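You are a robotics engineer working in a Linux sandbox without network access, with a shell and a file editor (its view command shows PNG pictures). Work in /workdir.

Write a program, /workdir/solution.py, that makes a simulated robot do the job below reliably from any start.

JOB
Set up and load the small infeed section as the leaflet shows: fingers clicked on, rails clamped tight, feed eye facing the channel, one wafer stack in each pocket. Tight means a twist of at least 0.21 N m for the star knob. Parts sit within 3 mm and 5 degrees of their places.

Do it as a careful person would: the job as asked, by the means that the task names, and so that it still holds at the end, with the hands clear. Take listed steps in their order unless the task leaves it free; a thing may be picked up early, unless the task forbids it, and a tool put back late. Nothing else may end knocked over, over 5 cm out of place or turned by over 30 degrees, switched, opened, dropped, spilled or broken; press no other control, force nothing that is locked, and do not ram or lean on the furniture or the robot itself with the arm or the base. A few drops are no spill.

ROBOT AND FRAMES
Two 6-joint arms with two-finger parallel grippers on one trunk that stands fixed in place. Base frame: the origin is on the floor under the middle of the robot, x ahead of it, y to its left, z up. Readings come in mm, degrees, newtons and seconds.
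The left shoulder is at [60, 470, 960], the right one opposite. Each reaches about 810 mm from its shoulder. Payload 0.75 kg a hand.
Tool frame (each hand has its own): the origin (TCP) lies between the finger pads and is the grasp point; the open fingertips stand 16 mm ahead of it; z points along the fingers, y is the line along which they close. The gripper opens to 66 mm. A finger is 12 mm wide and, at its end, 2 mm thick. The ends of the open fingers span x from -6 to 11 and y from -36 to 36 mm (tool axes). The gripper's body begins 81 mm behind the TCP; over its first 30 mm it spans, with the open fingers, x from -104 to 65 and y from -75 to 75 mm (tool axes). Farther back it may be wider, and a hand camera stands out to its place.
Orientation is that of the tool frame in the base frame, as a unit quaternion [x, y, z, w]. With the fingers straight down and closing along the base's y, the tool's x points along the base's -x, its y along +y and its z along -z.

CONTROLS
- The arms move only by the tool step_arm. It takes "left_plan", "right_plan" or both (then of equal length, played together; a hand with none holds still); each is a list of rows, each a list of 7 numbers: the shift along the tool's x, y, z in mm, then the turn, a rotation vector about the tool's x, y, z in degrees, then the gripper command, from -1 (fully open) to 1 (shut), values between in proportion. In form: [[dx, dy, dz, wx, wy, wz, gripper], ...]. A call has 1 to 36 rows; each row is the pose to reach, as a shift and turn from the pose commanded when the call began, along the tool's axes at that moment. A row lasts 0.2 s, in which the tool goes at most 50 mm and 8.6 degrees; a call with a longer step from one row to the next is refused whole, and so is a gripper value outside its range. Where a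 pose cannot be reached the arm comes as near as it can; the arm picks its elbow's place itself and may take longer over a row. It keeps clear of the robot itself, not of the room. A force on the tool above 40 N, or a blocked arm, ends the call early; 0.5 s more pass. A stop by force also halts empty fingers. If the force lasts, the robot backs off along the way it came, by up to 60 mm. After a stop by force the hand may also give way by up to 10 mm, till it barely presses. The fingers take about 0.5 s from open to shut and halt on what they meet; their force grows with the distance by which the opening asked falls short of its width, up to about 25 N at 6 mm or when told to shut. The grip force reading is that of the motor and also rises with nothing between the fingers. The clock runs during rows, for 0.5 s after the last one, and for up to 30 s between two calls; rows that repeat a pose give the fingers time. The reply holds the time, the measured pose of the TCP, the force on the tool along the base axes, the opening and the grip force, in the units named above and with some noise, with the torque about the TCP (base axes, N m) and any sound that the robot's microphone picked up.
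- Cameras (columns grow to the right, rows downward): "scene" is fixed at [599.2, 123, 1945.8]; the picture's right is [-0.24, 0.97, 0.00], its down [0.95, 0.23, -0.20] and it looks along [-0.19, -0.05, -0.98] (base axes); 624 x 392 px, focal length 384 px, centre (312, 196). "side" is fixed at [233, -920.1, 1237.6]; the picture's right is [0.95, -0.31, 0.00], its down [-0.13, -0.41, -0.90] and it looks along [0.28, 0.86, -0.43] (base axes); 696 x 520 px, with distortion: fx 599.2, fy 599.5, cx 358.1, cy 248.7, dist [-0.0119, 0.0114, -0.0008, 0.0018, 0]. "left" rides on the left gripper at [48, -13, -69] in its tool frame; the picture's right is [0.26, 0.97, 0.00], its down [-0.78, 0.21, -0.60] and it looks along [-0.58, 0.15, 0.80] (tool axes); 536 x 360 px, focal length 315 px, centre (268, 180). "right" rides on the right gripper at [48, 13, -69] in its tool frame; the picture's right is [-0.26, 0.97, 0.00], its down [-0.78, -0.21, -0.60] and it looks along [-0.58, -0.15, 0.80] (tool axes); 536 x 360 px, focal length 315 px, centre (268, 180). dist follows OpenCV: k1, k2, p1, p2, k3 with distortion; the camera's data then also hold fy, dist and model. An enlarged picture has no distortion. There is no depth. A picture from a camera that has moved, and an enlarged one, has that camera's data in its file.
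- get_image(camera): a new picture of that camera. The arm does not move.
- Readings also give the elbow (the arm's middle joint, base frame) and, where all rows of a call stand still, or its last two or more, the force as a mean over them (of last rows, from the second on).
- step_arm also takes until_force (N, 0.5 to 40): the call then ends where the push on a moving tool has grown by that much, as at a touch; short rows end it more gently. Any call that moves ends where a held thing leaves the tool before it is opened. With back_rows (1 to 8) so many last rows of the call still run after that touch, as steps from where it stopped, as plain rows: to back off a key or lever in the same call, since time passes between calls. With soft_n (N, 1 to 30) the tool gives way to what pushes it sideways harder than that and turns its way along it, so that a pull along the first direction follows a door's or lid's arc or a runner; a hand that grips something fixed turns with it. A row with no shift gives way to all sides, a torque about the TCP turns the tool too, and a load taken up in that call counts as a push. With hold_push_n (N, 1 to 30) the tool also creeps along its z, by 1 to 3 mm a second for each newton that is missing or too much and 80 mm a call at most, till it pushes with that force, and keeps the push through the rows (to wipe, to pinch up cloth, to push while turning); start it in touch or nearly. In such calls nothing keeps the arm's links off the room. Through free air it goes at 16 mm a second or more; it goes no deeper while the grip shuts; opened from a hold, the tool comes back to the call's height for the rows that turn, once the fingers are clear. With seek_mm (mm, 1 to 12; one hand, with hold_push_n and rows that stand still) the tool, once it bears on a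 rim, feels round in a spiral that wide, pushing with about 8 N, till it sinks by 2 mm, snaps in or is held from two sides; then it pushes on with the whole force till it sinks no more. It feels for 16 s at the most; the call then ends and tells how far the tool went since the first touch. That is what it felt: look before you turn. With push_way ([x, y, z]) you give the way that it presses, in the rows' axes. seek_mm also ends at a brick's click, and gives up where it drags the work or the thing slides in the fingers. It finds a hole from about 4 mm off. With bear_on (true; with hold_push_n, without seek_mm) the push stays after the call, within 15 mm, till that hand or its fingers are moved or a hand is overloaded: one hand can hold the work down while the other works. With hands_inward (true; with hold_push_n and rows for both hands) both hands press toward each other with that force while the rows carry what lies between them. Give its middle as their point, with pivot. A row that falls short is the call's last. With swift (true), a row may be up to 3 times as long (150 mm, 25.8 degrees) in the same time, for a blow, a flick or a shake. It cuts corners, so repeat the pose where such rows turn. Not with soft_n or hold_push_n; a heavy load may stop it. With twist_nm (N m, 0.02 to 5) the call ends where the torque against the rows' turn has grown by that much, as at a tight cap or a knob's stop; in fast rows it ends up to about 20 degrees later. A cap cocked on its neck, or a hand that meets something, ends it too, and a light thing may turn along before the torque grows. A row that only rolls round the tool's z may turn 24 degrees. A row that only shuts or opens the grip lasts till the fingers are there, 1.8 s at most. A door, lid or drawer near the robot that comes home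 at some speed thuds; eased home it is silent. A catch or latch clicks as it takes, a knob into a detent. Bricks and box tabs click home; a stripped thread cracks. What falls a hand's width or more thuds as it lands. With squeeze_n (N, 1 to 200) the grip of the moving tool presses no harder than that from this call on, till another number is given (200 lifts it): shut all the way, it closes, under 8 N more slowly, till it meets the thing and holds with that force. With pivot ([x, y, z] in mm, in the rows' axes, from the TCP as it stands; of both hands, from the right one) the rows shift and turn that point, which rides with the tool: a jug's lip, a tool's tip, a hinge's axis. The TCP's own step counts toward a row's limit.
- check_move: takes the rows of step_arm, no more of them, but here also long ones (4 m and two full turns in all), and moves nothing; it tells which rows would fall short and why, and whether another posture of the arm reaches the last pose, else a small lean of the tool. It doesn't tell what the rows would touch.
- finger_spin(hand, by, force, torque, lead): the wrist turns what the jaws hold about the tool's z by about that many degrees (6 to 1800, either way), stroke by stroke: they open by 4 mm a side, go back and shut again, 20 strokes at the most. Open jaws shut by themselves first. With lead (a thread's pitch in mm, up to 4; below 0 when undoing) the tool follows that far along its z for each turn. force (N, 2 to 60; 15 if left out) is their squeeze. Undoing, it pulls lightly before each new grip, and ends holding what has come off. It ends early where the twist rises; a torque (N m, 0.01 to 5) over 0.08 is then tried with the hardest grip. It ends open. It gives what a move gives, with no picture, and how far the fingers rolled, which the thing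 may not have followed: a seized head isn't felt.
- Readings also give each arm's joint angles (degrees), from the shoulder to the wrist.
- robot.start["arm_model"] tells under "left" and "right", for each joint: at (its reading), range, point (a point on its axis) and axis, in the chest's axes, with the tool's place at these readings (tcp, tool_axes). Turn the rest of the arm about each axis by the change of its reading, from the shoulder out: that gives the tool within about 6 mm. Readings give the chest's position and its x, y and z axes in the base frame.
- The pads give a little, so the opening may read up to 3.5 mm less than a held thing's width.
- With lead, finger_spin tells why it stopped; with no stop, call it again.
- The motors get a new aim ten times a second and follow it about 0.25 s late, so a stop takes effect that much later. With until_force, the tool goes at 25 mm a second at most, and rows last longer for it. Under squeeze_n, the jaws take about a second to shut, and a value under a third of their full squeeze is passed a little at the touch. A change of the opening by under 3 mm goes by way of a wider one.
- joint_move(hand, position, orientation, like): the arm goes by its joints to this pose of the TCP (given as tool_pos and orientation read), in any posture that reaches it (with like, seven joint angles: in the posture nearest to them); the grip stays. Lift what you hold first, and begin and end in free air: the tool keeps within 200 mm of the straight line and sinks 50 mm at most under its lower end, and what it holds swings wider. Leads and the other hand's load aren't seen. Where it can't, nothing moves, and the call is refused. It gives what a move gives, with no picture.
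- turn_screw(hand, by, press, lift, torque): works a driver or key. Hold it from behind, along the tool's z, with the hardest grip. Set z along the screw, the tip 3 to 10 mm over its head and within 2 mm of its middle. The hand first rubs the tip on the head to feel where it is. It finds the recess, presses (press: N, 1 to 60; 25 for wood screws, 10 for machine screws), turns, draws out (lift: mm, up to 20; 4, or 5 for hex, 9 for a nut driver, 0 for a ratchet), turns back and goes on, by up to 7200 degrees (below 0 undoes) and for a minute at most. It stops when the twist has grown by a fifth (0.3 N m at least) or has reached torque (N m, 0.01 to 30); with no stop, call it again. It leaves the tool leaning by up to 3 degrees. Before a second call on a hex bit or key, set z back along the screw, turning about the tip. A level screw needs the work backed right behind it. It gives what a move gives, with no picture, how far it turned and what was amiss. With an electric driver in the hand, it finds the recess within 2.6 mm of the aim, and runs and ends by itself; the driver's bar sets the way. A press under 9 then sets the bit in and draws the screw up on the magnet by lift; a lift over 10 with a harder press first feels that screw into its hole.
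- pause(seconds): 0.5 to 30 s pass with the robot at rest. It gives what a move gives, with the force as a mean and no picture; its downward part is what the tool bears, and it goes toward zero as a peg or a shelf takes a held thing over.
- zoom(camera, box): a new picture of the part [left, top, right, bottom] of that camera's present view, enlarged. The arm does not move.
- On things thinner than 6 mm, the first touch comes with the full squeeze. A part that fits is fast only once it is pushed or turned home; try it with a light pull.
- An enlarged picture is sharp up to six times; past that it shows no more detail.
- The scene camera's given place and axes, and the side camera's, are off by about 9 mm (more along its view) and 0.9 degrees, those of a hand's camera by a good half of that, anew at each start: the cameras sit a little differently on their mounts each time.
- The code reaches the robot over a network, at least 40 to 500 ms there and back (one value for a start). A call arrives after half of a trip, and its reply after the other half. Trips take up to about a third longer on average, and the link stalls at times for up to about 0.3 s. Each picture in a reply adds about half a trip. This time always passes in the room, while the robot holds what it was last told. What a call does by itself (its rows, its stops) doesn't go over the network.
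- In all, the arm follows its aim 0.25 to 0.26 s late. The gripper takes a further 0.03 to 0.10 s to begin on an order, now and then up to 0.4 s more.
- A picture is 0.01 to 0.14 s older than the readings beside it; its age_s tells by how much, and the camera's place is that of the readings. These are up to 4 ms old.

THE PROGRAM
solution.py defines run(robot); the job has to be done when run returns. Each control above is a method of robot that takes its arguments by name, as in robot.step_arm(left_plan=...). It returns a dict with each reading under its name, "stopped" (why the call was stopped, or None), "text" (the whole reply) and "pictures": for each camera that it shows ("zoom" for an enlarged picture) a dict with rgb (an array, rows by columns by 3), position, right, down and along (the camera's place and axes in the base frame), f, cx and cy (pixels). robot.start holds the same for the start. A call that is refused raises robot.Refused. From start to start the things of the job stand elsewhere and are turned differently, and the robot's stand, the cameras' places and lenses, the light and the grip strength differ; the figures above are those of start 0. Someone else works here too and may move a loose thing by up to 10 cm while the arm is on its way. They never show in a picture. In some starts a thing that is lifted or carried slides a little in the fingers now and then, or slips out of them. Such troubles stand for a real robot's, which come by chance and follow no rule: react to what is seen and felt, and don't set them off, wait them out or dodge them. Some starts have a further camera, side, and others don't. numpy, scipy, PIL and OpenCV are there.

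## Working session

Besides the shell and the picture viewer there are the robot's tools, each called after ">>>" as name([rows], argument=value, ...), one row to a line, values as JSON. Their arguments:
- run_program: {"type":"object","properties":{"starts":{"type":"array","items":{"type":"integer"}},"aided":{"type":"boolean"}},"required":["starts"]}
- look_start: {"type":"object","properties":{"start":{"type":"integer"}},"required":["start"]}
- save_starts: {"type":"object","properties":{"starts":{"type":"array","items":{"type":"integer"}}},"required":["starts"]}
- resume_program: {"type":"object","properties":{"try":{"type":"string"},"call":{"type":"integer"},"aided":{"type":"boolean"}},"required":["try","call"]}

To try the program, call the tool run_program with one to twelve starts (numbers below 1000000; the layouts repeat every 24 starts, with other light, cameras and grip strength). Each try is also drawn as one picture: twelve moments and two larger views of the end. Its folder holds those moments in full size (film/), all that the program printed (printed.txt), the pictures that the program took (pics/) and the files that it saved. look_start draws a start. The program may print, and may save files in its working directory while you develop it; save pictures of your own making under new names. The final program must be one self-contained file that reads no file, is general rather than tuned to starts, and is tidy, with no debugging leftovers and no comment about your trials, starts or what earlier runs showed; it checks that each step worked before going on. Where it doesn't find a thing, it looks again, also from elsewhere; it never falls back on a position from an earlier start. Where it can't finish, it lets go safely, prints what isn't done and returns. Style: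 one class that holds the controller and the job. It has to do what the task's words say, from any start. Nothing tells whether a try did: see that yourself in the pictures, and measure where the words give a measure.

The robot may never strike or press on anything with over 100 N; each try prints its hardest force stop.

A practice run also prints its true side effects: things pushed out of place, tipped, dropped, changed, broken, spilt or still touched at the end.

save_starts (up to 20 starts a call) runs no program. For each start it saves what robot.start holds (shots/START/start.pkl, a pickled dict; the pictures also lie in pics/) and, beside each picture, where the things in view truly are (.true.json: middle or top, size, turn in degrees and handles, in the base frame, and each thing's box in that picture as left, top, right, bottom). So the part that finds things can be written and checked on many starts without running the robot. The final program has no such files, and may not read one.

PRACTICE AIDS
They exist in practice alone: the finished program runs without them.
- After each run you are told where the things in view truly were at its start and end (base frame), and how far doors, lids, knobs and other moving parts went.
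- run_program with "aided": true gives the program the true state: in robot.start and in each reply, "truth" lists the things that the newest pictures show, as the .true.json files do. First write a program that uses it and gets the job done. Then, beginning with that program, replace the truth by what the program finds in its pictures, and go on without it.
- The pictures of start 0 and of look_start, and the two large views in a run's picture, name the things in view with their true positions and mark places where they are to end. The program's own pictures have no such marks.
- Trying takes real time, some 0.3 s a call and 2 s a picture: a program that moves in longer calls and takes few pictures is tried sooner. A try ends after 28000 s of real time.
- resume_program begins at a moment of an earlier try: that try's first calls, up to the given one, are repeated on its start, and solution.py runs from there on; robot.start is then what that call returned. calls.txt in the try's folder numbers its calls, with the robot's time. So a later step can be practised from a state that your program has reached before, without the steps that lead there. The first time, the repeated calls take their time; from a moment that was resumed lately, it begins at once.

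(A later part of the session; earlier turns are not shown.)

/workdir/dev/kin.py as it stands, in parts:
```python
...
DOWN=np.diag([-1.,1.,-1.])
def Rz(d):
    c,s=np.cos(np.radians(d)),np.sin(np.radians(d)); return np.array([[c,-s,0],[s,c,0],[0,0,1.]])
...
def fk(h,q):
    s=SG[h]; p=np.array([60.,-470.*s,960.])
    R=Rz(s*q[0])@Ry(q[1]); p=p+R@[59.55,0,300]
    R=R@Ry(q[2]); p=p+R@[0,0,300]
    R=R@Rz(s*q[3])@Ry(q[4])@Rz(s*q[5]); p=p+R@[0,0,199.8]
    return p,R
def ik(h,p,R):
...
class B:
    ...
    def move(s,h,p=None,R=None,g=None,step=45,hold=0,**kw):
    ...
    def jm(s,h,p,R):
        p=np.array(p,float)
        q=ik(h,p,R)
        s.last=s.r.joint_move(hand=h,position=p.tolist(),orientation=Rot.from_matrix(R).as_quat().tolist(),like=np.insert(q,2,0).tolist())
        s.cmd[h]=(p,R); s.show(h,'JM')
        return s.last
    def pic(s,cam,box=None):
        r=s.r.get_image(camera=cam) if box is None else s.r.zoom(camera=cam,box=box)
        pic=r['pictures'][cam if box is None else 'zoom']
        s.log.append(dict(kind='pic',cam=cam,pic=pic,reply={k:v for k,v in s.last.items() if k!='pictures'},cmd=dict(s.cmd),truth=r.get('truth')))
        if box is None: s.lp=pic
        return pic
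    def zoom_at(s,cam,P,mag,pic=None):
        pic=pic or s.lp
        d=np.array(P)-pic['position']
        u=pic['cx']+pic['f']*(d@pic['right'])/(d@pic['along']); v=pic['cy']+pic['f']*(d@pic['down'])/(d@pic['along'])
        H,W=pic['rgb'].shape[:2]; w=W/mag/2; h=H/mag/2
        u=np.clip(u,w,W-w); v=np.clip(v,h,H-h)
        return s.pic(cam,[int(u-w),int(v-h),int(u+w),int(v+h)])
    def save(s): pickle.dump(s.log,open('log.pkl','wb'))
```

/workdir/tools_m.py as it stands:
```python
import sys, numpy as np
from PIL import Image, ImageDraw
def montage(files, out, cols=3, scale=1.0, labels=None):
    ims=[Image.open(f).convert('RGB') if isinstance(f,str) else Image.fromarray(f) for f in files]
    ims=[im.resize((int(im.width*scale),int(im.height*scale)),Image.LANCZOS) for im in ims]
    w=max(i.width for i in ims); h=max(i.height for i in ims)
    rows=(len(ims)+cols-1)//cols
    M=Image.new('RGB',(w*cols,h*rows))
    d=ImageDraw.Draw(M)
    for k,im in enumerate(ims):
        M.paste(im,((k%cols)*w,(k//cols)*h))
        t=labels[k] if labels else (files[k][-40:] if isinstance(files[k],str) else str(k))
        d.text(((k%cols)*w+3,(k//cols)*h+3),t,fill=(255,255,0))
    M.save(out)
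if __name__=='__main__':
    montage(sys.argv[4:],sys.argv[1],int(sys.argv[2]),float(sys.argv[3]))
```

```bash
cd /workdir; R=$(ls -d runs/* | tail -1); ls $R; sed 's/op 66.*//' $R/printed.txt
```

```text
calls.txt
film
film.png
log.pkl
pics
printed.txt
solution.py
JM r 2.0 [ 300. -400. 1000.] err [ 0.7  0.4 -5.2] dq [ 0.04  1.37 -0.19  0.1   0.22 -0.06] F [9.5, 3.7, 3.9] T [-0.2, 0.35, -0.01] 
JM l 3.9 [540. 150. 860.] err [-4.7  1.9 -6. ] dq [ 0.11  0.07  0.89 -0.1   0.04  0.3 ] F [-8.3, 4.5, 3.1] T [0.24, 0.27, 0.01] 
1.554771900177002
 l 5.4 [540. 150. 860.] err [-4.3  1.7 -6.5] dq [ 0.11  0.17  0.89 -0.1  -0.06  0.3 ] F [-8.5, 4.5, 3.7] T [0.24, 0.28, 0.03] 
 l 8.2 [540. 150. 860.] err [-4.   1.9 -6.7] dq [ 0.11  0.17  0.79 -0.   -0.16  0.3 ] F [-8.1, 5.0, 2.8] T [0.2, 0.29, -0.02] 
[33.69 37.73 74.41  0.   47.86 -0.  ]
 l 9.1 [538.3 147.5 860. ] err [-2.92  3.31 -7.4 ] dq [-0.09  0.37  0.59  0.    0.14  0.1 ] F [-14.8, 10.4, 0.3] T [-0.15, -0.3, 0.02] 
 l 10.0 [536.6 145.  860. ] err [-3.02  3.11 -7.6 ] dq [-0.09  0.47  0.59 -0.1   0.24  0.1 ] F [-11.7, 8.0, 0.9] T [-0.1, -0.11, -0.04] 
 l 10.9 [534.9 142.5 860. ] err [-2.51  3.8  -7.6 ] dq [-0.19  0.47  0.49  0.2   0.24 -0.2 ] F [-10.4, 5.8, 1.6] T [0.03, -0.11, 0.01] 
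 l 11.8 [529.1 134.3 860. ] err [-2.73  3.34 -7.6 ] dq [-0.09  0.47  0.49 -0.3   0.24  0.2 ] F [-2.4, 3.3, 2.8] T [0.08, 0.27, 0.04] 
 l 12.6 [530.9 136.7 860. ] err [-4.38  0.98 -7.8 ] dq [ 0.21  0.47  0.49 -0.3   0.14  0.2 ] F [-7.9, 5.1, 2.9] T [0.01, 0.1, 0.05] 
 l 13.5 [532.6 139.2 860. ] err [-3.92  0.81 -7.9 ] dq [ 0.21  0.47  0.49 -0.1   0.14  0.1 ] F [0.1, -0.9, 3.5] T [0.31, 0.22, -0.03] 
 l 14.4 [534.3 141.7 860. ] err [-3.84  0.83 -7.7 ] dq [ 0.11  0.47  0.49  0.1   0.04 -0.2 ] F [5.2, -4.1, 4.0] T [0.29, 0.28, -0.04] 
 l 15.2 [536.1 144.2 860. ] err [-4.95  0.94 -8.7 ] dq [ 0.21  0.47  0.49  0.1   0.34 -0.2 ] F [-12.4, 7.6, 1.6] T [-0.32, -0.26, -0.01] 
 l 16.1 [540. 150. 860.] err [-4.8 -0.  -8.4] dq [ 0.21  0.57  0.49  0.    0.14 -0.1 ] F [-1.7, 0.8, 3.2] T [0.11, 0.33, 0.03] 

 l 17.0 [539.6 150.3 857. ] err [-4.06  0.51 -6.08] dq [ 0.21  0.27  0.49 -0.1   0.14  0.1 ] F [-11.6, 7.5, 1.1] T [-0.21, -0.25, -0.01] 
 l 17.9 [539.1 150.6 854. ] err [-3.4   0.8  -4.76] dq [ 0.11  0.17  0.49 -0.1   0.14  0.  ] F [-5.2, 4.2, 2.9] T [0.18, 0.18, -0.03] 
 l 18.8 [538.6 150.9 851. ] err [-2.43  0.59 -2.85] dq [ 0.11  0.07  0.49 -0.1   0.04  0.  ] F [2.5, -1.7, 4.2] T [0.17, 0.31, 0.04] 
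 l 19.6 [537.  152.  840.9] err [-4.28  1.48 -7.13] dq [ 0.11  0.47  0.49 -0.1   0.34  0.  ] F [-14.3, 9.5, 0.6] T [-0.17, -0.3, 0.0] 
 l 20.5 [537.5 151.7 843.9] err [ -4.69   1.73 -10.33] dq [ 0.11  0.77  0.39 -0.1   0.34 -0.  ] F [-2.2, 2.4, 1.4] T [0.08, 0.32, 0.0] 
 l 21.3 [538.  151.3 846.9] err [ -5.29   1.76 -13.24] dq [ 0.11  1.07  0.39  0.1   0.24 -0.1 ] F [0.2, -0.4, 1.1] T [0.26, 0.23, -0.02] 
 l 22.4 [538.5 151.  849.9] err [ -4.77   2.28 -16.25] dq [ 0.01  1.37  0.39  0.2   0.14 -0.3 ] F [6.1, -3.7, -0.2] T [0.12, 0.28, 0.02] 
 l 23.2 [538.9 150.7 853. ] err [ -5.15   2.6  -19.26] dq [ 0.01  1.67  0.39  0.2   0.04 -0.3 ] F [-3.1, 2.8, -3.3] T [-0.27, -0.26, 0.04] 
 l 24.1 [540. 150. 860.] err [ -6.3   3.4 -26.1] dq [ 0.01  2.37  0.39  0.2   0.14 -0.3 ] F [7.8, -5.5, -3.6] T [0.05, 0.21, 0.07] 

 l 25.0 [538.7 150.9 858.2] err [ -4.89   2.52 -24.09] dq [ 0.01  2.37  0.09  0.2   0.14 -0.3 ] F [6.6, -4.9, -2.5] T [0.08, 0.29, 0.05] 
 l 25.8 [537.4 151.8 856.4] err [ -3.66   1.74 -22.39] dq [ 0.01  2.37 -0.21  0.2   0.14 -0.3 ] F [1.7, -0.5, -4.5] T [-0.25, -0.25, 0.03] 
 l 26.7 [536.  152.6 854.6] err [ -3.53   1.66 -22.  ] dq [ 0.01  2.27 -0.11  0.2   0.04 -0.3 ] F [11.9, -7.0, -1.9] T [-0.01, 0.2, 0.03] 
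 l 27.6 [531.5 155.6 848.7] err [ -3.84   1.76 -21.59] dq [ 0.01  2.27 -0.21  0.2   0.14 -0.3 ] F [10.9, -7.2, -3.1] T [-0.06, 0.03, 0.03] 
 l 28.7 [532.9 154.7 850.5] err [ -6.2    3.17 -23.55] dq [ 0.01  2.27  0.09  0.1   0.44 -0.3 ] F [6.4, -3.9, -2.4] T [0.06, 0.26, 0.03] 
 l 29.5 [534.2 153.8 852.2] err [ -6.95   4.06 -24.62] dq [ 0.01  2.27  0.39  0.1   0.34 -0.3 ] F [-5.7, 3.6, -5.7] T [-0.25, -0.2, 0.0] 
 l 30.4 [535.6 152.9 854. ] err [ -7.99   4.26 -26.  ] dq [ 0.01  2.27  0.59  0.2   0.34 -0.3 ] F [-3.8, 2.0, -3.9] T [0.23, 0.16, -0.02] 
 l 31.3 [536.9 152.1 855.8] err [ -8.02   4.65 -26.59] dq [ 0.01  2.17  0.79  0.1   0.14 -0.3 ] F [-2.8, 0.8, -4.3] T [0.08, 0.31, 0.03] 
 l 32.1 [540. 150. 860.] err [ -5.9   3.6 -24.1] dq [ 0.01  2.17  0.29  0.    0.24 -0.3 ] F [-6.1, 5.0, -4.3] T [-0.23, -0.29, 0.03] 

 l 33.0 [539.1 148.7 860. ] err [ -5.34   3.99 -23.81] dq [ 0.01  2.17  0.29 -0.3   0.34 -0.1 ] F [0.9, -0.8, -2.7] T [0.25, 0.22, -0.09] 
 l 33.9 [538.3 147.4 860. ] err [ -4.89   3.99 -23.43] dq [ 0.11  2.17  0.29 -0.6   0.24  0.2 ] F [6.4, -3.5, -2.6] T [0.32, 0.22, -0.11] 
 l 34.8 [537.4 146.1 860.1] err [ -5.44   3.19 -23.17] dq [ 0.11  2.17  0.29 -0.4   0.24  0.2 ] F [-4.2, 2.8, -4.9] T [-0.08, -0.33, -0.08] 
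 l 35.6 [534.7 141.8 860.3] err [ -5.66   3.34 -22.8 ] dq [ 0.11  2.17  0.19 -0.4   0.34  0.1 ] F [-4.5, 3.1, -5.4] T [-0.12, -0.33, 0.01] 
 l 36.5 [535.5 143.1 860.2] err [ -6.39   1.73 -22.41] dq [0.11 2.07 0.19 0.3  0.34 0.1 ] F [7.7, -4.1, -2.4] T [0.14, 0.39, 0.03] 
 l 37.3 [536.3 144.4 860.1] err [ -5.52   1.82 -22.14] dq [0.11 2.07 0.19 0.1  0.24 0.  ] F [6.0, -4.7, -1.3] T [0.12, 0.37, 0.08] 
 l 38.2 [537.2 145.7 860.1] err [ -5.46   1.62 -21.88] dq [ 0.11  2.07  0.09  0.2   0.24 -0.1 ] F [-1.1, 0.9, -2.9] T [-0.09, 0.0, 0.06] 
 l 39.1 [538. 147. 860.] err [ -5.21   1.72 -21.54] dq [ 0.11  2.07  0.09  0.1   0.24 -0.1 ] F [2.4, -1.8, -1.7] T [-0.06, 0.11, 0.01] 
 l 39.9 [540. 150. 860.] err [ -5.4   1.7 -21.4] dq [ 0.01  2.07  0.09  0.5   0.24 -0.1 ] F [7.3, -5.1, -1.4] T [0.02, 0.2, 0.08] 

 l 40.8 [538.4 151.1 859.3] err [ -4.06   2.21 -21.09] dq [ 0.01  2.07  0.19  0.    0.04 -0.1 ] F [3.5, -2.6, -3.2] T [-0.27, -0.22, -0.02] 
 l 41.6 [536.7 152.2 858.6] err [ -4.22   2.41 -21.11] dq [ 0.01  2.07  0.19  0.    0.04 -0.1 ] F [-0.2, 0.0, -3.2] T [-0.19, -0.27, 0.03] 
 l 42.5 [535.1 153.3 857.9] err [ -4.47   2.71 -21.05] dq [ 0.01  1.97  0.19  0.    0.14 -0.1 ] F [0.3, 0.8, -2.9] T [-0.25, -0.2, 0.01] 
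 l 43.4 [529.5 157.  855.9] err [ -3.42   1.61 -21.28] dq [ 0.01  1.97  0.39  0.   -0.66 -0.1 ] F [12.1, -7.5, -2.4] T [-0.22, -0.21, 0.03] 
 l 44.3 [531.2 155.9 856.5] err [ -6.09   3.53 -21.98] dq [ 0.01  1.97  0.49  0.    0.24 -0.1 ] F [-2.8, 1.6, -3.6] T [-0.26, -0.23, 0.0] 
 l 45.3 [532.9 154.8 857.1] err [ -6.05   3.64 -21.89] dq [ 0.01  1.97  0.39  0.1   0.24 -0.3 ] F [7.7, -5.8, -1.5] T [0.29, 0.24, -0.02] 
 l 46.1 [534.5 153.7 857.7] err [ -6.71   4.24 -22.23] dq [ 0.01  1.97  0.39  0.1   0.64 -0.3 ] F [2.6, -1.7, -1.9] T [0.11, 0.39, 0.04] 
 l 47.0 [536.2 152.6 858.4] err [ -5.87   4.34 -22.99] dq [ 0.01  1.97  0.69  0.   -0.16 -0.3 ] F [10.3, -5.8, -2.6] T [0.12, 0.38, 0.06] 
 l 47.9 [540. 150. 860.] err [ -6.5   4.2 -23.4] dq [ 0.01  1.87  0.69  0.2   0.14 -0.4 ] F [8.0, -6.7, -2.1] T [0.26, 0.27, -0.02] 

 l 48.7 [540. 150. 860.] err [ -5.8   4.3 -22.9] dq [ 0.01  1.87  0.69  0.   -0.06 -0.4 ] F [-3.0, 2.7, -4.1] T [-0.05, -0.25, -0.05] 
 l 49.5 [540. 150. 860.] err [ -5.6   4.2 -22.6] dq [ 0.01  1.87  0.69 -0.1  -0.06  0.  ] F [-4.1, 3.4, -4.8] T [-0.22, -0.15, 0.05] 
 l 50.5 [540. 150. 860.] err [ -5.3   4.2 -22.1] dq [ 0.01  1.87  0.59 -0.1  -0.06 -0.3 ] F [-4.0, 3.5, -4.5] T [-0.1, -0.29, -0.06] 
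 l 51.3 [540. 150. 860.] err [ -6.    4.3 -21.9] dq [ 0.01  1.87  0.49 -0.1   0.34 -0.3 ] F [-7.1, 4.9, -4.0] T [-0.23, -0.26, -0.02] 
 l 52.2 [540. 150. 860.] err [ -5.    3.9 -21.3] dq [ 0.01  1.87  0.49 -0.1   0.04  0.1 ] F [7.5, -4.3, -0.9] T [0.24, 0.31, 0.05] 
 l 53.1 [540. 150. 860.] err [ -5.5   4.2 -21. ] dq [ 0.01  1.87  0.39 -0.1   0.44  0.2 ] F [-8.2, 5.2, -4.5] T [-0.15, -0.31, 0.0] 
 l 54.0 [540. 150. 860.] err [ -4.5   3.2 -20.3] dq [0.01 1.87 0.39 0.   0.04 0.3 ] F [-0.9, 1.2, -2.9] T [-0.11, -0.24, 0.0] 
 l 54.8 [540. 150. 860.] err [ -4.7   3.3 -20.2] dq [0.01 1.77 0.39 0.   0.14 0.2 ] F [-3.1, 2.1, -4.2] T [-0.19, -0.29, 0.02] 
 l 55.7 [540. 150. 860.] err [ -4.5   3.1 -20.4] dq [ 0.01  1.77  0.39  0.   -0.06  0.  ] F [12.5, -8.4, -0.9] T [0.24, 0.29, 0.01] 

23.871748208999634
```

```bash
cd /workdir; cat >> dev/kin.py <<'EOF'
def jac(h,q):
    p,R=fk(h,q); J=np.zeros((6,6))
    for j in range(6):
        d=np.zeros(6); d[j]=1e-3
        p2,R2=fk(h,q+d); J[:3,j]=(p2-p)/np.radians(1e-3); J[3:,j]=Rot.from_matrix(R2@R.T).as_rotvec()/np.radians(1e-3)
    return J
def jtorque(h,r):
    q=np.delete(r[h+'_joint angles'],2); J=jac(h,q)
    return J[:3].T@np.array(r[h+'_force'])/1000+J[3:].T@np.array(r[h+'_torque'])
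EOF
python3 - <<'EOF'
import sys; sys.path.insert(0,'dev')
from kin import *
L=pickle.load(open('runs/005_start0/log.pkl','rb'))
D=[];T=[]
for e in L:
    if e['h']!='left': continue
    r=e['reply']; q=np.delete(r['left_joint angles'],2); D.append(q-ik('left',*e['cmd'])); T.append(jtorque('left',r))
D=np.array(D);T=np.array(T)
for j in range(6):
    c=np.polyfit(D[:,j],T[:,j],1); print(j,c,np.corrcoef(D[:,j],T[:,j])[0,1], T[:,j].min(),T[:,j].max())
for d,t in list(zip(D,T))[:32]: print(d,t)
EOF
python3 -c "import matplotlib; print(matplotlib.__version__)"; python3 -c "import cv2,scipy,numpy; print(cv2.__version__,scipy.__version__,numpy.__version__)"; free -g; df -h /workdir
```

```text
0 [ 0.91 -0.07] 0.2226367283278636 -0.783378101363024 0.6606694084882956
1 [ 1.09 -0.81] 0.5617099725022343 -2.609647204529825 3.7928796520347765
2 [ 3.89 -0.87] 0.376311188239219 -4.046864913342661 5.112300823174793
3 [0.3  0.01] 0.5259426088362767 -0.2721972232709589 0.23851930662670684
4 [ 2.25 -0.13] 0.2937521787934922 -2.9289259077783885 3.066447541343411
5 [-0.05  0.01] -0.1788338002614608 -0.14489184313453818 0.12130248877850908
[ 0.11  0.07  0.89 -0.1   0.04  0.3 ] [ 0.49 -0.42  2.18  0.09  1.93 -0.01]
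[ 0.11  0.17  0.89 -0.1  -0.06  0.3 ] [ 0.53 -0.73  2.04  0.12  1.93  0.01]
[ 0.11  0.17  0.79 -0.   -0.16  0.3 ] [ 0.22 -0.24  2.31  0.04  1.96 -0.02]
[-0.09  0.37  0.59  0.    0.14  0.1 ] [-0.24  1.44  5.11 -0.09  3.07  0.01]
[-0.09  0.47  0.59 -0.1   0.24  0.1 ] [ 0.01  0.88  3.9  -0.    2.48 -0.03]
[-0.19  0.47  0.49  0.2   0.24 -0.2 ] [ 0.62  0.29  3.02  0.08  2.07 -0.02]
[-0.09  0.47  0.49 -0.3   0.24  0.2 ] [-0.78 -0.92  0.5  -0.09  0.82  0.07]
[ 0.21  0.47  0.49 -0.3   0.14  0.2 ] [ 0.19 -0.56  1.98  0.13  1.67  0.06]
[ 0.21  0.47  0.49 -0.1   0.14  0.1 ] [ 0.42 -1.71 -1.02 -0.03  0.02 -0.07]
[ 0.11  0.47  0.49  0.1   0.04 -0.2 ] [ 0.27 -2.61 -3.   -0.03 -1.11 -0.06]
[ 0.21  0.47  0.49  0.1   0.34 -0.2 ] [0.46 0.26 3.52 0.22 2.25 0.03]
[ 0.21  0.57  0.49  0.    0.14 -0.1 ] [ 0.13 -1.3  -0.18  0.14  0.48  0.06]
[ 0.21  0.27  0.49 -0.1   0.14  0.1 ] [0.15 0.55 3.55 0.07 2.22 0.  ]
[ 0.11  0.17  0.49 -0.1   0.14  0.  ] [-0.31 -0.67  1.32 -0.15  1.33 -0.04]
[ 0.11  0.07  0.49 -0.1   0.04  0.  ] [-0.03 -2.39 -2.    0.05 -0.49  0.05]
[ 0.11  0.47  0.49 -0.1   0.34  0.  ] [ 0.03  1.49  4.92 -0.01  2.91 -0.01]
[ 0.11  0.77  0.39 -0.1   0.34 -0.  ] [-0.44 -0.09  0.85 -0.01  0.83  0.03]
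[ 0.11  1.07  0.39  0.1   0.24 -0.1 ] [ 0.15 -0.34 -0.15 -0.06  0.2  -0.04]
[ 0.01  1.37  0.39  0.2   0.14 -0.3 ] [-0.2  -0.49 -1.9   0.01 -1.05  0.04]
[ 0.01  1.67  0.39  0.2   0.04 -0.3 ] [-0.39  2.04  2.04 -0.    0.62  0.06]
[ 0.01  2.37  0.39  0.2   0.14 -0.3 ] [ 0.07  1.05 -1.63  0.13 -1.41  0.09]
[ 0.01  2.37  0.09  0.2   0.14 -0.3 ] [ 0.18  0.67 -1.49  0.17 -1.14  0.08]
[ 0.01  2.37 -0.21  0.2   0.14 -0.3 ] [-0.33  2.    0.61 -0.   -0.41  0.05]
[ 0.01  2.27 -0.11  0.2   0.04 -0.3 ] [-0.48 -0.52 -3.61  0.01 -2.36  0.06]
[ 0.01  2.27 -0.21  0.2   0.14 -0.3 ] [-0.07  0.   -3.24  0.07 -2.35  0.05]
[ 0.01  2.27  0.09  0.1   0.44 -0.3 ] [-0.2   0.6  -1.4   0.05 -1.06  0.05]
[ 0.01  2.27  0.39  0.1   0.34 -0.3 ] [0.1  3.79 3.72 0.11 1.3  0.03]
[ 0.01  2.27  0.59  0.2   0.34 -0.3 ] [ 0.27  3.02  2.91 -0.04  1.29 -0.05]
[ 0.01  2.17  0.79  0.1   0.14 -0.3 ] [0.47 3.09 2.6  0.24 1.07 0.06]
[ 0.01  2.17  0.29  0.    0.24 -0.3 ] [-0.47  3.05  3.54 -0.08  1.38  0.04]
[ 0.01  2.17  0.29 -0.3   0.34 -0.1 ] [ 0.18  1.71  0.84 -0.09  0.25 -0.11]
[ 0.11  2.17  0.29 -0.6   0.24  0.2 ] [-0.27  0.94 -1.07 -0.27 -0.87 -0.14]
4.12.0 1.16.1 2.3.5
               total        used        free      shared  buff/cache   available
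Mem:               3           0           3           0           0           3
Swap:              0           0           0
Filesystem      Size  Used Avail Use% Mounted on
/dev/vda        252G  1.5G   80G   2% /Traceback (most recent call last):
  File "<string>", line 1, in <module>
    import matplotlib; print(matplotlib.__version__)
    ^^^^^^^^^^^^^^^^^
ModuleNotFoundError: No module named 'matplotlib'
```

```bash
cd /workdir; cat dev/kin.py > solution.py; cat >> solution.py <<'EOF'
import time
def run(robot):
    b=B(robot); h='right'; b.quiet=True
    side=robot.start['pictures']['side']; scene=robot.start['pictures']['scene']
    b.jm('left',[300,500,1050],DOWN)
    P=np.array([480,-150,960.])
    for roll in (-18,72):
        b.jm(h,P,Rz(roll)@DOWN)
        for g in (1,-1):
            b.move(h,g=g,hold=2)
            b.zoom_at('side',P+[0,0,40],4,side)
            if roll<0: b.pic('right')
        b.zoom_at('side',P+[0,0,80],2,side)
    b.jm('right',[300,-500,1050],DOWN)
    for y in (-150,0,150,250):
        b.zoom_at('scene',[600,y,780],5,scene)
    for y in (-200,0,200):
        b.zoom_at('scene',[420,y,780],6,scene)
    for P in ([600,-200,770],[690,-10,790],[520,16,764],[405,-347,764],[400,380,760],[600,200,780]):
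        b.zoom_at('side',P,6,side)
    b.save()
EOF
```

```text
(no output)
```

>>> run_program(starts=[0], aided=true)

```text
start 0: the program ran to its end; ended at 19 s after 29 calls; force stops 0; side effects: none; picture: runs/006_start0/film.png
truly, at the start (base frame, mm): short guide rail middle [377.0, -34.0, 749.0], turned -94.0 degrees; short guide rail middle [459.0, 10.0, 749.0], turned -90.0 degrees; small wafer stack middle [578.0, -315.0, 764.0], turned -43.0 degrees; small wafer stack middle [478.0, -369.0, 764.0], turned 111.0 degrees; small wafer stack middle [448.0, -478.0, 764.0], turned -47.0 degrees; small wafer stack middle [405.0, -347.0, 764.0], turned -89.0 degrees; small wafer stack middle [774.0, -312.0, 764.0], turned -152.0 degrees; small wafer stack middle [673.0, -373.0, 764.0], turned -14.0 degrees; pusher finger middle [655.0, 353.0, 764.0], turned -80.0 degrees; pusher finger middle [517.0, 495.0, 764.0], turned 12.0 degrees; pusher finger middle [747.0, 413.0, 764.0], turned 25.0 degrees; pusher finger middle [694.0, 295.0, 764.0], turned 61.0 degrees; pusher finger middle [378.0, 474.0, 764.0], turned -145.0 degrees; pusher finger middle [387.0, 337.0, 764.0], turned 129.0 degrees; pusher finger middle [520.0, 16.0, 764.0], turned 68.0 degrees; star knob middle [373.0, 389.0, 753.0], turned 138.0 degrees
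truly, at the end (base frame, mm): short guide rail middle [377.0, -34.0, 749.0], turned -94.0 degrees; short guide rail middle [459.0, 10.0, 749.0], turned -90.0 degrees; small wafer stack middle [578.0, -315.0, 764.0], turned -43.0 degrees; small wafer stack middle [478.0, -369.0, 764.0], turned 111.0 degrees; small wafer stack middle [448.0, -478.0, 764.0], turned -47.0 degrees; small wafer stack middle [405.0, -347.0, 764.0], turned -89.0 degrees; small wafer stack middle [774.0, -312.0, 764.0], turned -152.0 degrees; small wafer stack middle [673.0, -373.0, 764.0], turned -14.0 degrees; pusher finger middle [655.0, 353.0, 764.0], turned -80.0 degrees; pusher finger middle [517.0, 495.0, 764.0], turned 12.0 degrees; pusher finger middle [747.0, 413.0, 764.0], turned 25.0 degrees; pusher finger middle [694.0, 295.0, 764.0], turned 61.0 degrees; pusher finger middle [378.0, 474.0, 764.0], turned -145.0 degrees; pusher finger middle [387.0, 337.0, 764.0], turned 129.0 degrees; pusher finger middle [520.0, 16.0, 764.0], turned 68.0 degrees; star knob middle [373.0, 389.0, 753.0], turned 138.0 degrees
```

```bash
cd /workdir; R=$(ls -d runs/* | tail -1); python3 - <<EOF
import pickle
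from tools_m import montage
L=[e['pic'] for e in pickle.load(open('$R/log.pkl','rb')) if e['kind']=='pic']
print([(i,p['f']) for i,p in enumerate(L)])
montage([L[i]['rgb'] for i in (2,4,1,5,6,7)],'tmp/m1.png',3,0.9)
montage([L[i]['rgb'] for i in range(8,14)],'tmp/m2.png',3)
montage([L[i]['rgb'] for i in range(15,21)],'tmp/m3.png',3,0.9)
EOF
```

```text
[(0, 2382.1), (1, 315.4), (2, 2382.1), (3, 315.4), (4, 1189.5), (5, 2382.1), (6, 2382.1), (7, 1189.5), (8, 1918.5), (9, 1918.5), (10, 1918.5), (11, 1907.0), (12, 2305.9), (13, 2305.9), (14, 2305.9), (15, 3562.8), (16, 3562.8), (17, 3559.3), (18, 3587.3), (19, 3581.8), (20, 3562.8)]
```

View /workdir/tmp/m1.png

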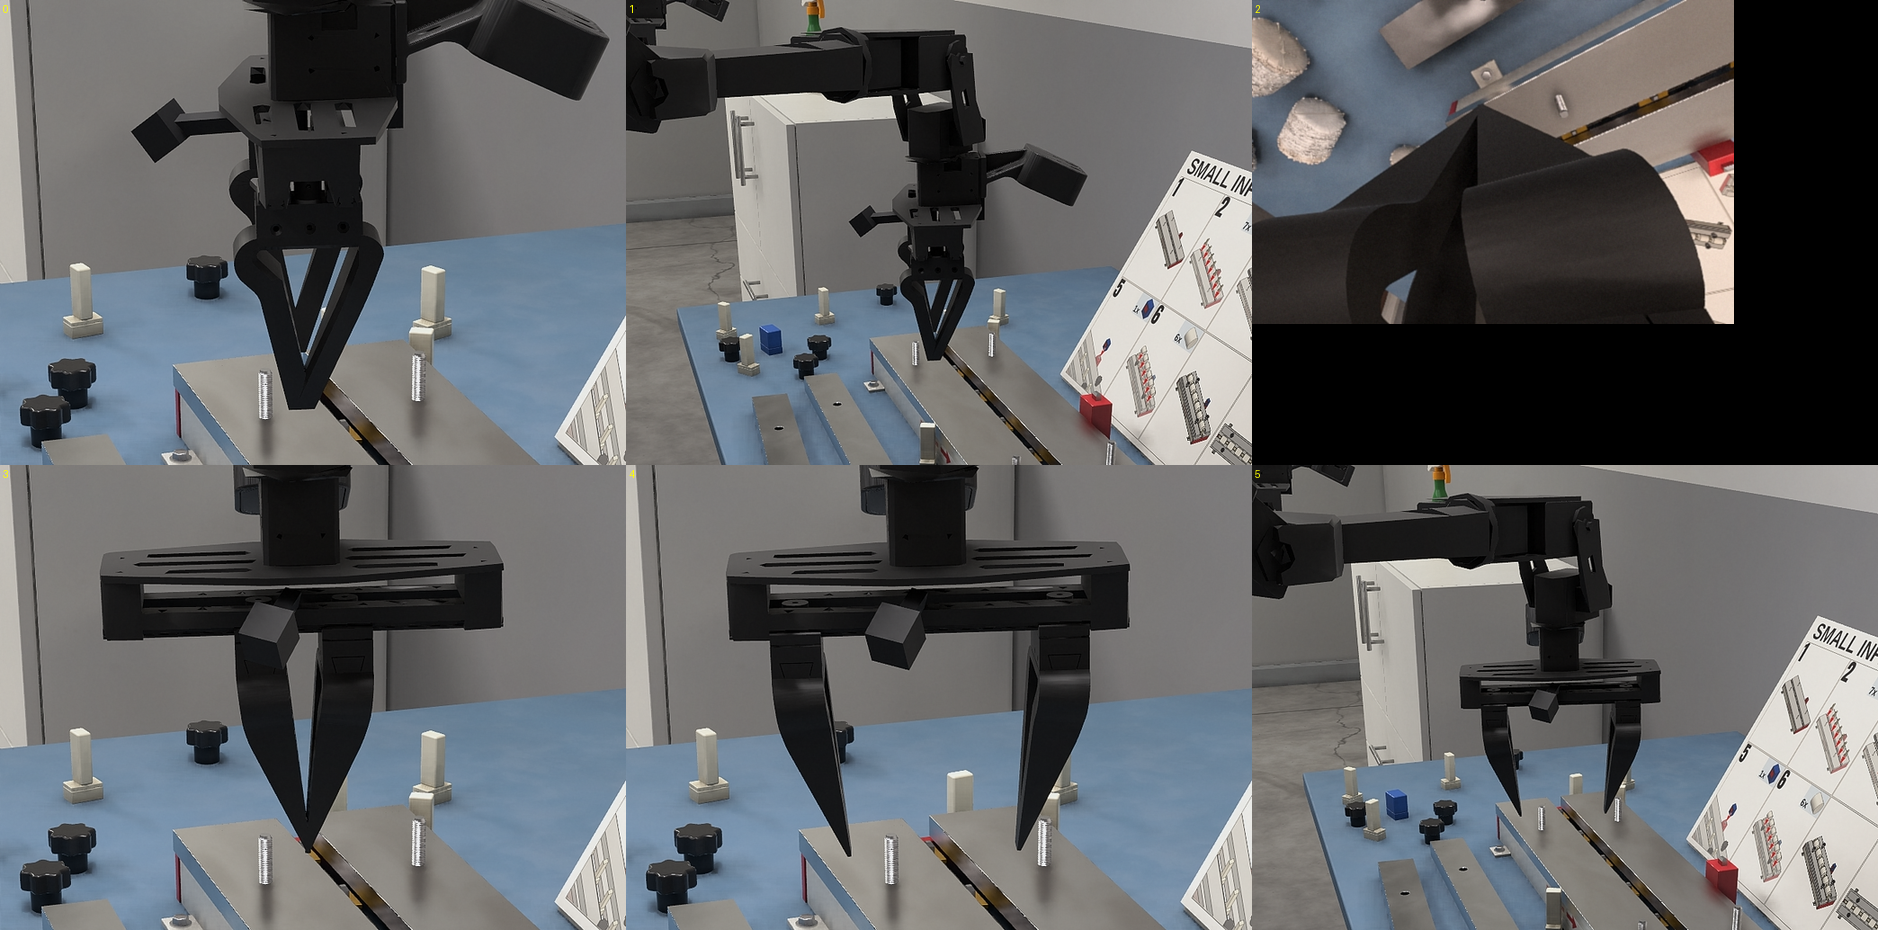

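View /workdir/tmp/m2.png

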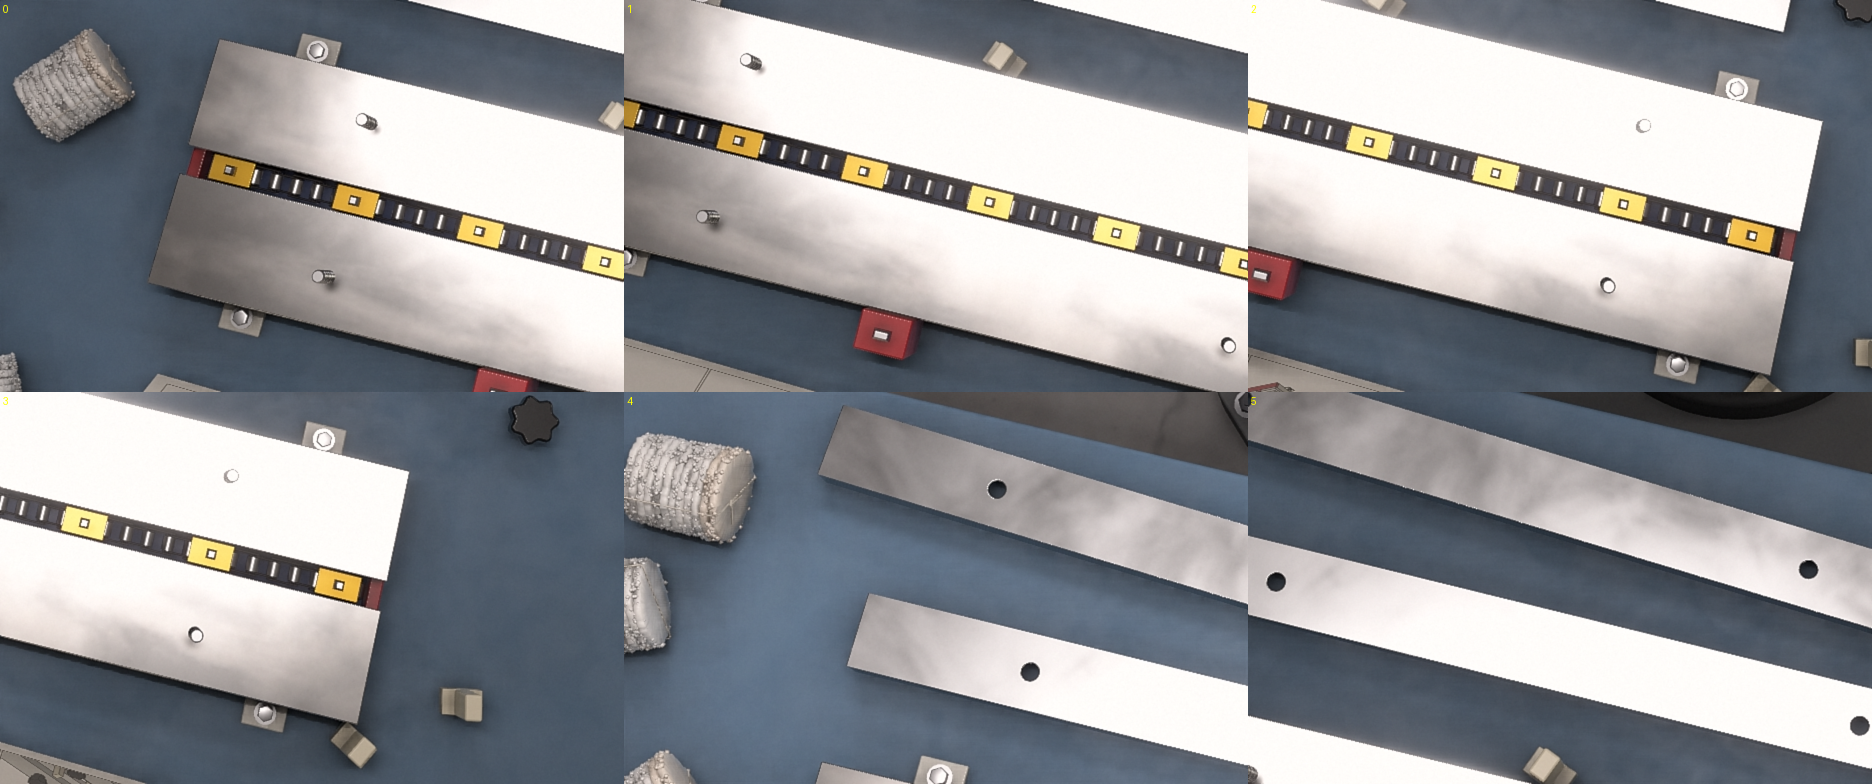

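View /workdir/tmp/m3.png

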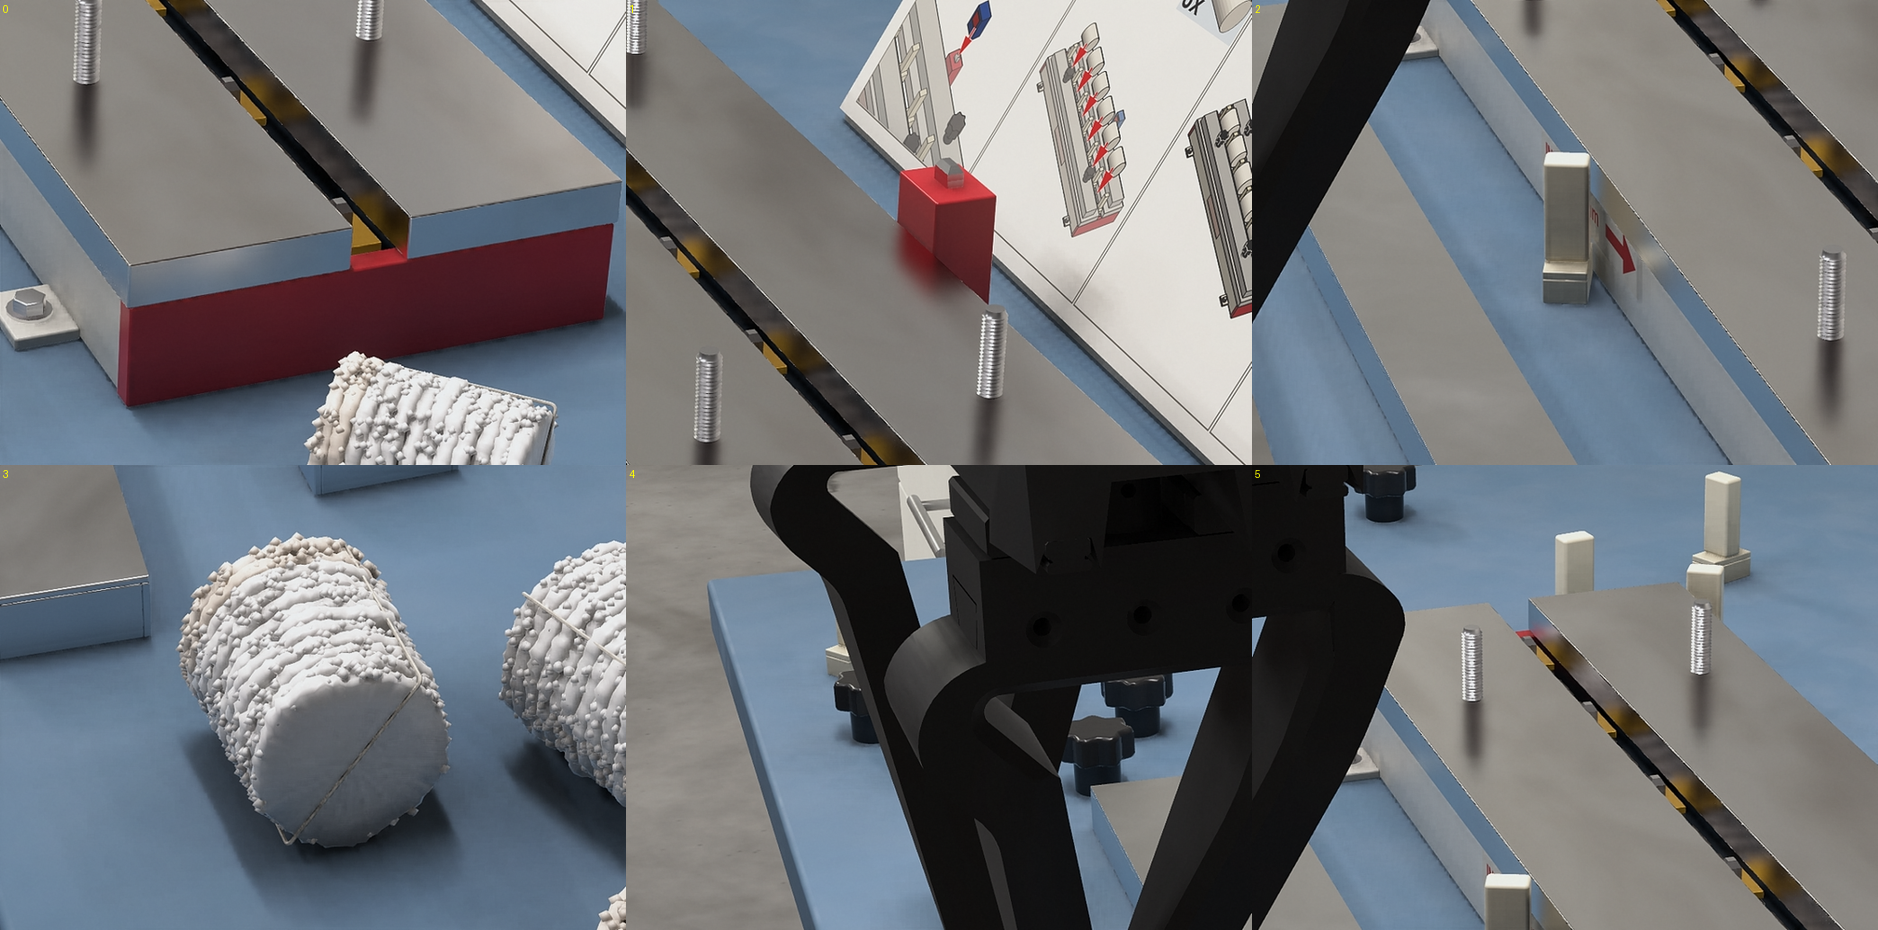

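```bash
cd /workdir
python3 - <<'EOF'
import sys; sys.path.insert(0,'dev')
from kin import *
from scipy.optimize import least_squares
L=[e['pic'] for e in pickle.load(open('runs/006_start0/log.pkl','rb')) if e['kind']=='pic']
def proj(p,X,d=np.zeros(6)):
    R=Rot.from_rotvec(d[3:],degrees=True).as_matrix()@np.c_[p['right'],p['down'],p['along']]
    c=(np.array(X)-p['position']-d[:3])@R
    return np.array([p['cx']+p['f']*c[0]/c[2],p['cy']+p['f']*c[1]/c[2]])
names=dict(W=75,Lh=260,H=46,slot=9,Hp=32,sx=47,sy=160,sh=76,pitch=80,ph=38,px=88,py=-40,pH=66,pw=12,pl=15,rl=250,hy=160,p0=0)
keys=list(names)
def obs(g):
    G=type('G',(),g); o=[]
    def m2(k,u,v,X): o.append((8+k,u-624*(k%3),v-392*(k//3),X))
    def m3(k,u,v,X): o.append((15+k,(u-626*(k%3))/.9,(v-465*(k//3))/.9,X))
    m2(0,220,40,[-G.W,-G.Lh,G.H]);m2(0,190,144,[-G.slot,-G.Lh,G.H]);m2(0,181,174,[G.slot,-G.Lh,G.H]);m2(0,149,282,[G.W,-G.Lh,G.H])
    m2(2,1822,122,[-G.W,G.Lh,G.H]);m2(2,1800,231,[-G.slot,G.Lh,G.H]);m2(2,1793,262,[G.slot,G.Lh,G.H]);m2(2,1770,375,[G.W,G.Lh,G.H])
    m2(0,362,120,[-G.sx,-G.sy,G.sh]);m2(0,319,276,[G.sx,-G.sy,G.sh]);m2(2,1644,126,[-G.sx,G.sy,G.sh]);m2(2,1608,286,[G.sx,G.sy,G.sh])
    for k,u,v,i in((0,229,170,-3),(0,353,200,-2),(0,479,231,-1),(1,989.5,202,0),(1,1116,233,1),(2,1623,204,2),(2,1752,236,3)): m2(k,u,v,[0,i*G.pitch+G.p0,G.ph])
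    m2(1,881,335,[G.px,G.py,G.pH+6])
    m3(0,131,266,[-G.W,-G.Lh,G.H]);m3(0,131,307,[-G.W,-G.Lh,G.Hp]);m3(0,129,406,[-G.W,-G.Lh,0]);m3(0,351,228,[-G.slot,-G.Lh,G.H]);m3(0,410,217,[G.slot,-G.Lh,G.H]);m3(0,621,181,[G.W,-G.Lh,G.H]);m3(0,618,222,[G.W,-G.Lh,G.Hp])
    m3(0,87,78,[-G.sx,-G.sy,G.H]);m3(0,369,34,[G.sx,-G.sy,G.H]);m3(1,709,353,[-G.sx,-G.sy,G.sh]);m3(1,995,312,[G.sx,-G.sy,G.sh])
    m3(1,901,171,[G.px-G.pw,G.py+G.pl,G.pH]);m3(1,936,204,[G.px-G.pw,G.py-G.pl,G.pH]);m3(1,996,195,[G.px+G.pw,G.py-G.pl,G.pH])
    m3(5,1472,630,[-G.sx,G.sy,G.sh]);m3(5,1702,606,[G.sx,G.sy,G.sh]);m3(5,1529,599,[G.slot,G.Lh,G.H]);m3(5,1678,583,[G.W,G.Lh,G.H])
    return o
def res(x):
    g=dict(zip(keys,x[15:])); r=[]
    for k,u,v,X in obs(g):
        Xw=Rz(x[14])@np.array(X)+[x[12],x[13],740]
        r+=list(proj(L[k],Xw,x[:6] if k<15 else x[6:12])-[u,v])
    # rails
    for k,u,v,c,yaw,X in ((12,997-624,489-392,(377,-34),-4,(0,-g['hy'])),(12,1030-624,672-392,(459,10),0,(0,-g['hy'])),(13,1276-1248,582-392,(459,10),0,(0,-g['hy'])),(13,1860-1248,725-392,(459,10),0,(0,g['hy'])),(12,870-624,594-392,(459,10),0,(-20,-250)),(12,848-624,665-392,(459,10),0,(20,-250)),(10,1783-1248,31,(459,10),0,(20,250))):
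        r+=list((proj(L[k],Rz(yaw)@np.array([*X,18])+[*c,740],x[:6])-[u,v])*.5)
    r+=list((proj(L[17],[520,16,789],x[6:12])-[(1567-1252)/.9,158/.9])*.5)
    r+=list((proj(L[20],[747,413,789],x[6:12])-[(1723-1252)/.9,(477-465)/.9])*.5)
    r+=list(x[:12]/np.array([9,9,9,.9,.9,.9]*2))
    return np.array(r)
s=least_squares(res,np.r_[np.zeros(12),610,30,0,list(names.values())])
print(s.x[:15],np.abs(s.fun).max()); print({k:round(float(v),1) for k,v in zip(keys,s.x[15:])})
EOF
```

```text
[  2.78   4.61   1.19  -0.18  -0.42  -0.15   2.88   0.19  -5.25   0.08   0.14   0.02 605.9   30.84   0.13] 2.5954134531127124
{'W': 74.6, 'Lh': 261.0, 'H': 45.1, 'slot': 9.1, 'Hp': 31.8, 'sx': 46.7, 'sy': 156.4, 'sh': 73.5, 'pitch': 80.3, 'ph': 9.3, 'px': 87.2, 'py': -39.2, 'pH': 63.2, 'pw': 11.1, 'pl': 14.4, 'rl': 1020.3, 'hy': 156.9, 'p0': -2.5}
```

```bash
cd /workdir; cat > dev/rough.py <<'EOF'
import cv2
def project(pic,X):
    d=np.asarray(X,float)-pic['position']
    z=d@pic['along']
    return np.stack([pic['cx']+pic['f']*(d@pic['right'])/z,pic['cy']+pic['f']*(d@pic['down'])/z],-1)
def topview(pic,z,res=2.0):
    x,y=np.meshgrid(np.arange(200,900,res),np.arange(-700,700,res),indexing='ij')
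    uv=project(pic,np.stack([x,y,np.full_like(x,z)],-1)).astype(np.float32)-.5
    return cv2.remap(pic['rgb'],uv[...,0],uv[...,1],cv2.INTER_LINEAR).astype(np.float32)
def rough_bed(pic):
    t=topview(pic,780)+12; r,g,b=t[...,0],t[...,1],t[...,2]
    yel=np.clip((np.minimum(r,g*1.15)-b)/r-.2,0,.3)
    t2=topview(pic,800)+12; red=np.clip((t2[...,0]-t2[...,1:].max(-1))/t2[...,0]-.15,0,.3)
    blue=np.clip((b-r)/b-.08,0,.15)
    box=lambda a,h,w:cv2.blur(a,(w//2|1,h//2|1))
    sh=lambda a,dx,dy:np.roll(a,(-dx//2,-dy//2),(0,1))
    Y=box(yel,16,26)
    s=sum(sh(Y,0,80*i) for i in range(-3,4))+3*sh(box(red,22,28),88,-40)-30*box(blue,150,520)
    i,j=np.unravel_index(np.argmax(s),s.shape)
    return np.array([200+2.*i,-700+2.*j,740]),s.max()
EOF
python3 - <<'EOF'
exec(open('dev/kin.py').read()); exec(open('dev/rough.py').read())
for i in range(20):
    s=pickle.load(open(f'shots/{i}/start.pkl','rb'))
    print(i,*rough_bed(s['pictures']['scene']),*(rough_bed(s['pictures']['side']) if 'side' in s['pictures'] else ()), s['pictures'].get('side',{}).get('position'),[k for k,v in s['pictures'].items() if 'dist' in v])
EOF
```

```text
0 [594.  34. 740.] 0.93523353 [610.  22. 740.] 1.3562478 [ 233.  -920.1 1237.6] ['side']
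1 [508. -18. 740.] 1.7806929 [512. -46. 740.] 0.97159064 [  70.1 -929.7 1273.1] ['side']
2 [516.   0. 740.] 1.5474253 [564. -22. 740.] 0.71047276 [  188.2 -1004.7  1162.6] ['side']
3 [546.  36. 740.] 1.9793833 [534.  52. 740.] 0.7580804 [   5.8  923.5 1260.6] ['side']
4 [546. -36. 740.] 1.6132169 [570. -16. 740.] 0.99070597 [   0.3  854.6 1259.1] ['side']
5 [606.  30. 740.] 1.9508139 [596.  16. 740.] 0.76833737 [ 172.6 -888.2 1090.4] ['side']
6 [502. -92. 740.] 1.2908276 [506. -70. 740.] 1.8073021 [   76.7 -1012.7  1301.8] ['side']
7 [550.  42. 740.] 1.5761919 [576.  54. 740.] 0.88351643 [  80.9 -900.8 1140.7] ['side']
8 [506. -10. 740.] 2.1159284 [504. -24. 740.] 0.7451621 [ 132.6  978.7 1130.1] ['side']
9 [578. -22. 740.] 1.8500443 [554.  22. 740.] 0.99363995 [ 145.4  961.9 1280.6] ['side']
10 [564.  76. 740.] 2.197608 [540.  38. 740.] 0.97487605 [  208.9 -1207.9  1353.8] ['side']
11 [542.  10. 740.] 1.5997291 [544. -44. 740.] 0.83476764 [ 134.   992.2 1202.2] ['side']
12 [ 558. -108.  740.] 0.73604274 [ 552. -122.  740.] 0.6546565 [   90.1 -1072.   1151.2] ['side']
13 [542. -34. 740.] 1.1214314 [554. -54. 740.] 1.0037487 [ 145.9 -950.8 1217.3] ['side']
14 [552.  68. 740.] 0.8321705 [554.  68. 740.] 0.793401 [ 255.1 1119.4 1127.4] ['side']
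15 [498.  32. 740.] 1.444771 [524.  44. 740.] 1.2084057 [  59.6 -959.2 1271.1] ['side']
16 [572.  14. 740.] 1.7137616 [556. -24. 740.] 1.0517226 [  67.8 -892.4 1329.6] ['side']
17 [496. -64. 740.] 1.1768389 [514. -52. 740.] 1.3279223 [ 199.5  837.  1297.9] ['side']
18 [506. -56. 740.] 0.8099467 [520. -92. 740.] 0.8695494 [  89.2  858.9 1133.4] ['side']
19 [514. -78. 740.] 1.9185952 [516. -74. 740.] 1.3127952 [  106.9 -1021.8  1276.9] ['side']
```

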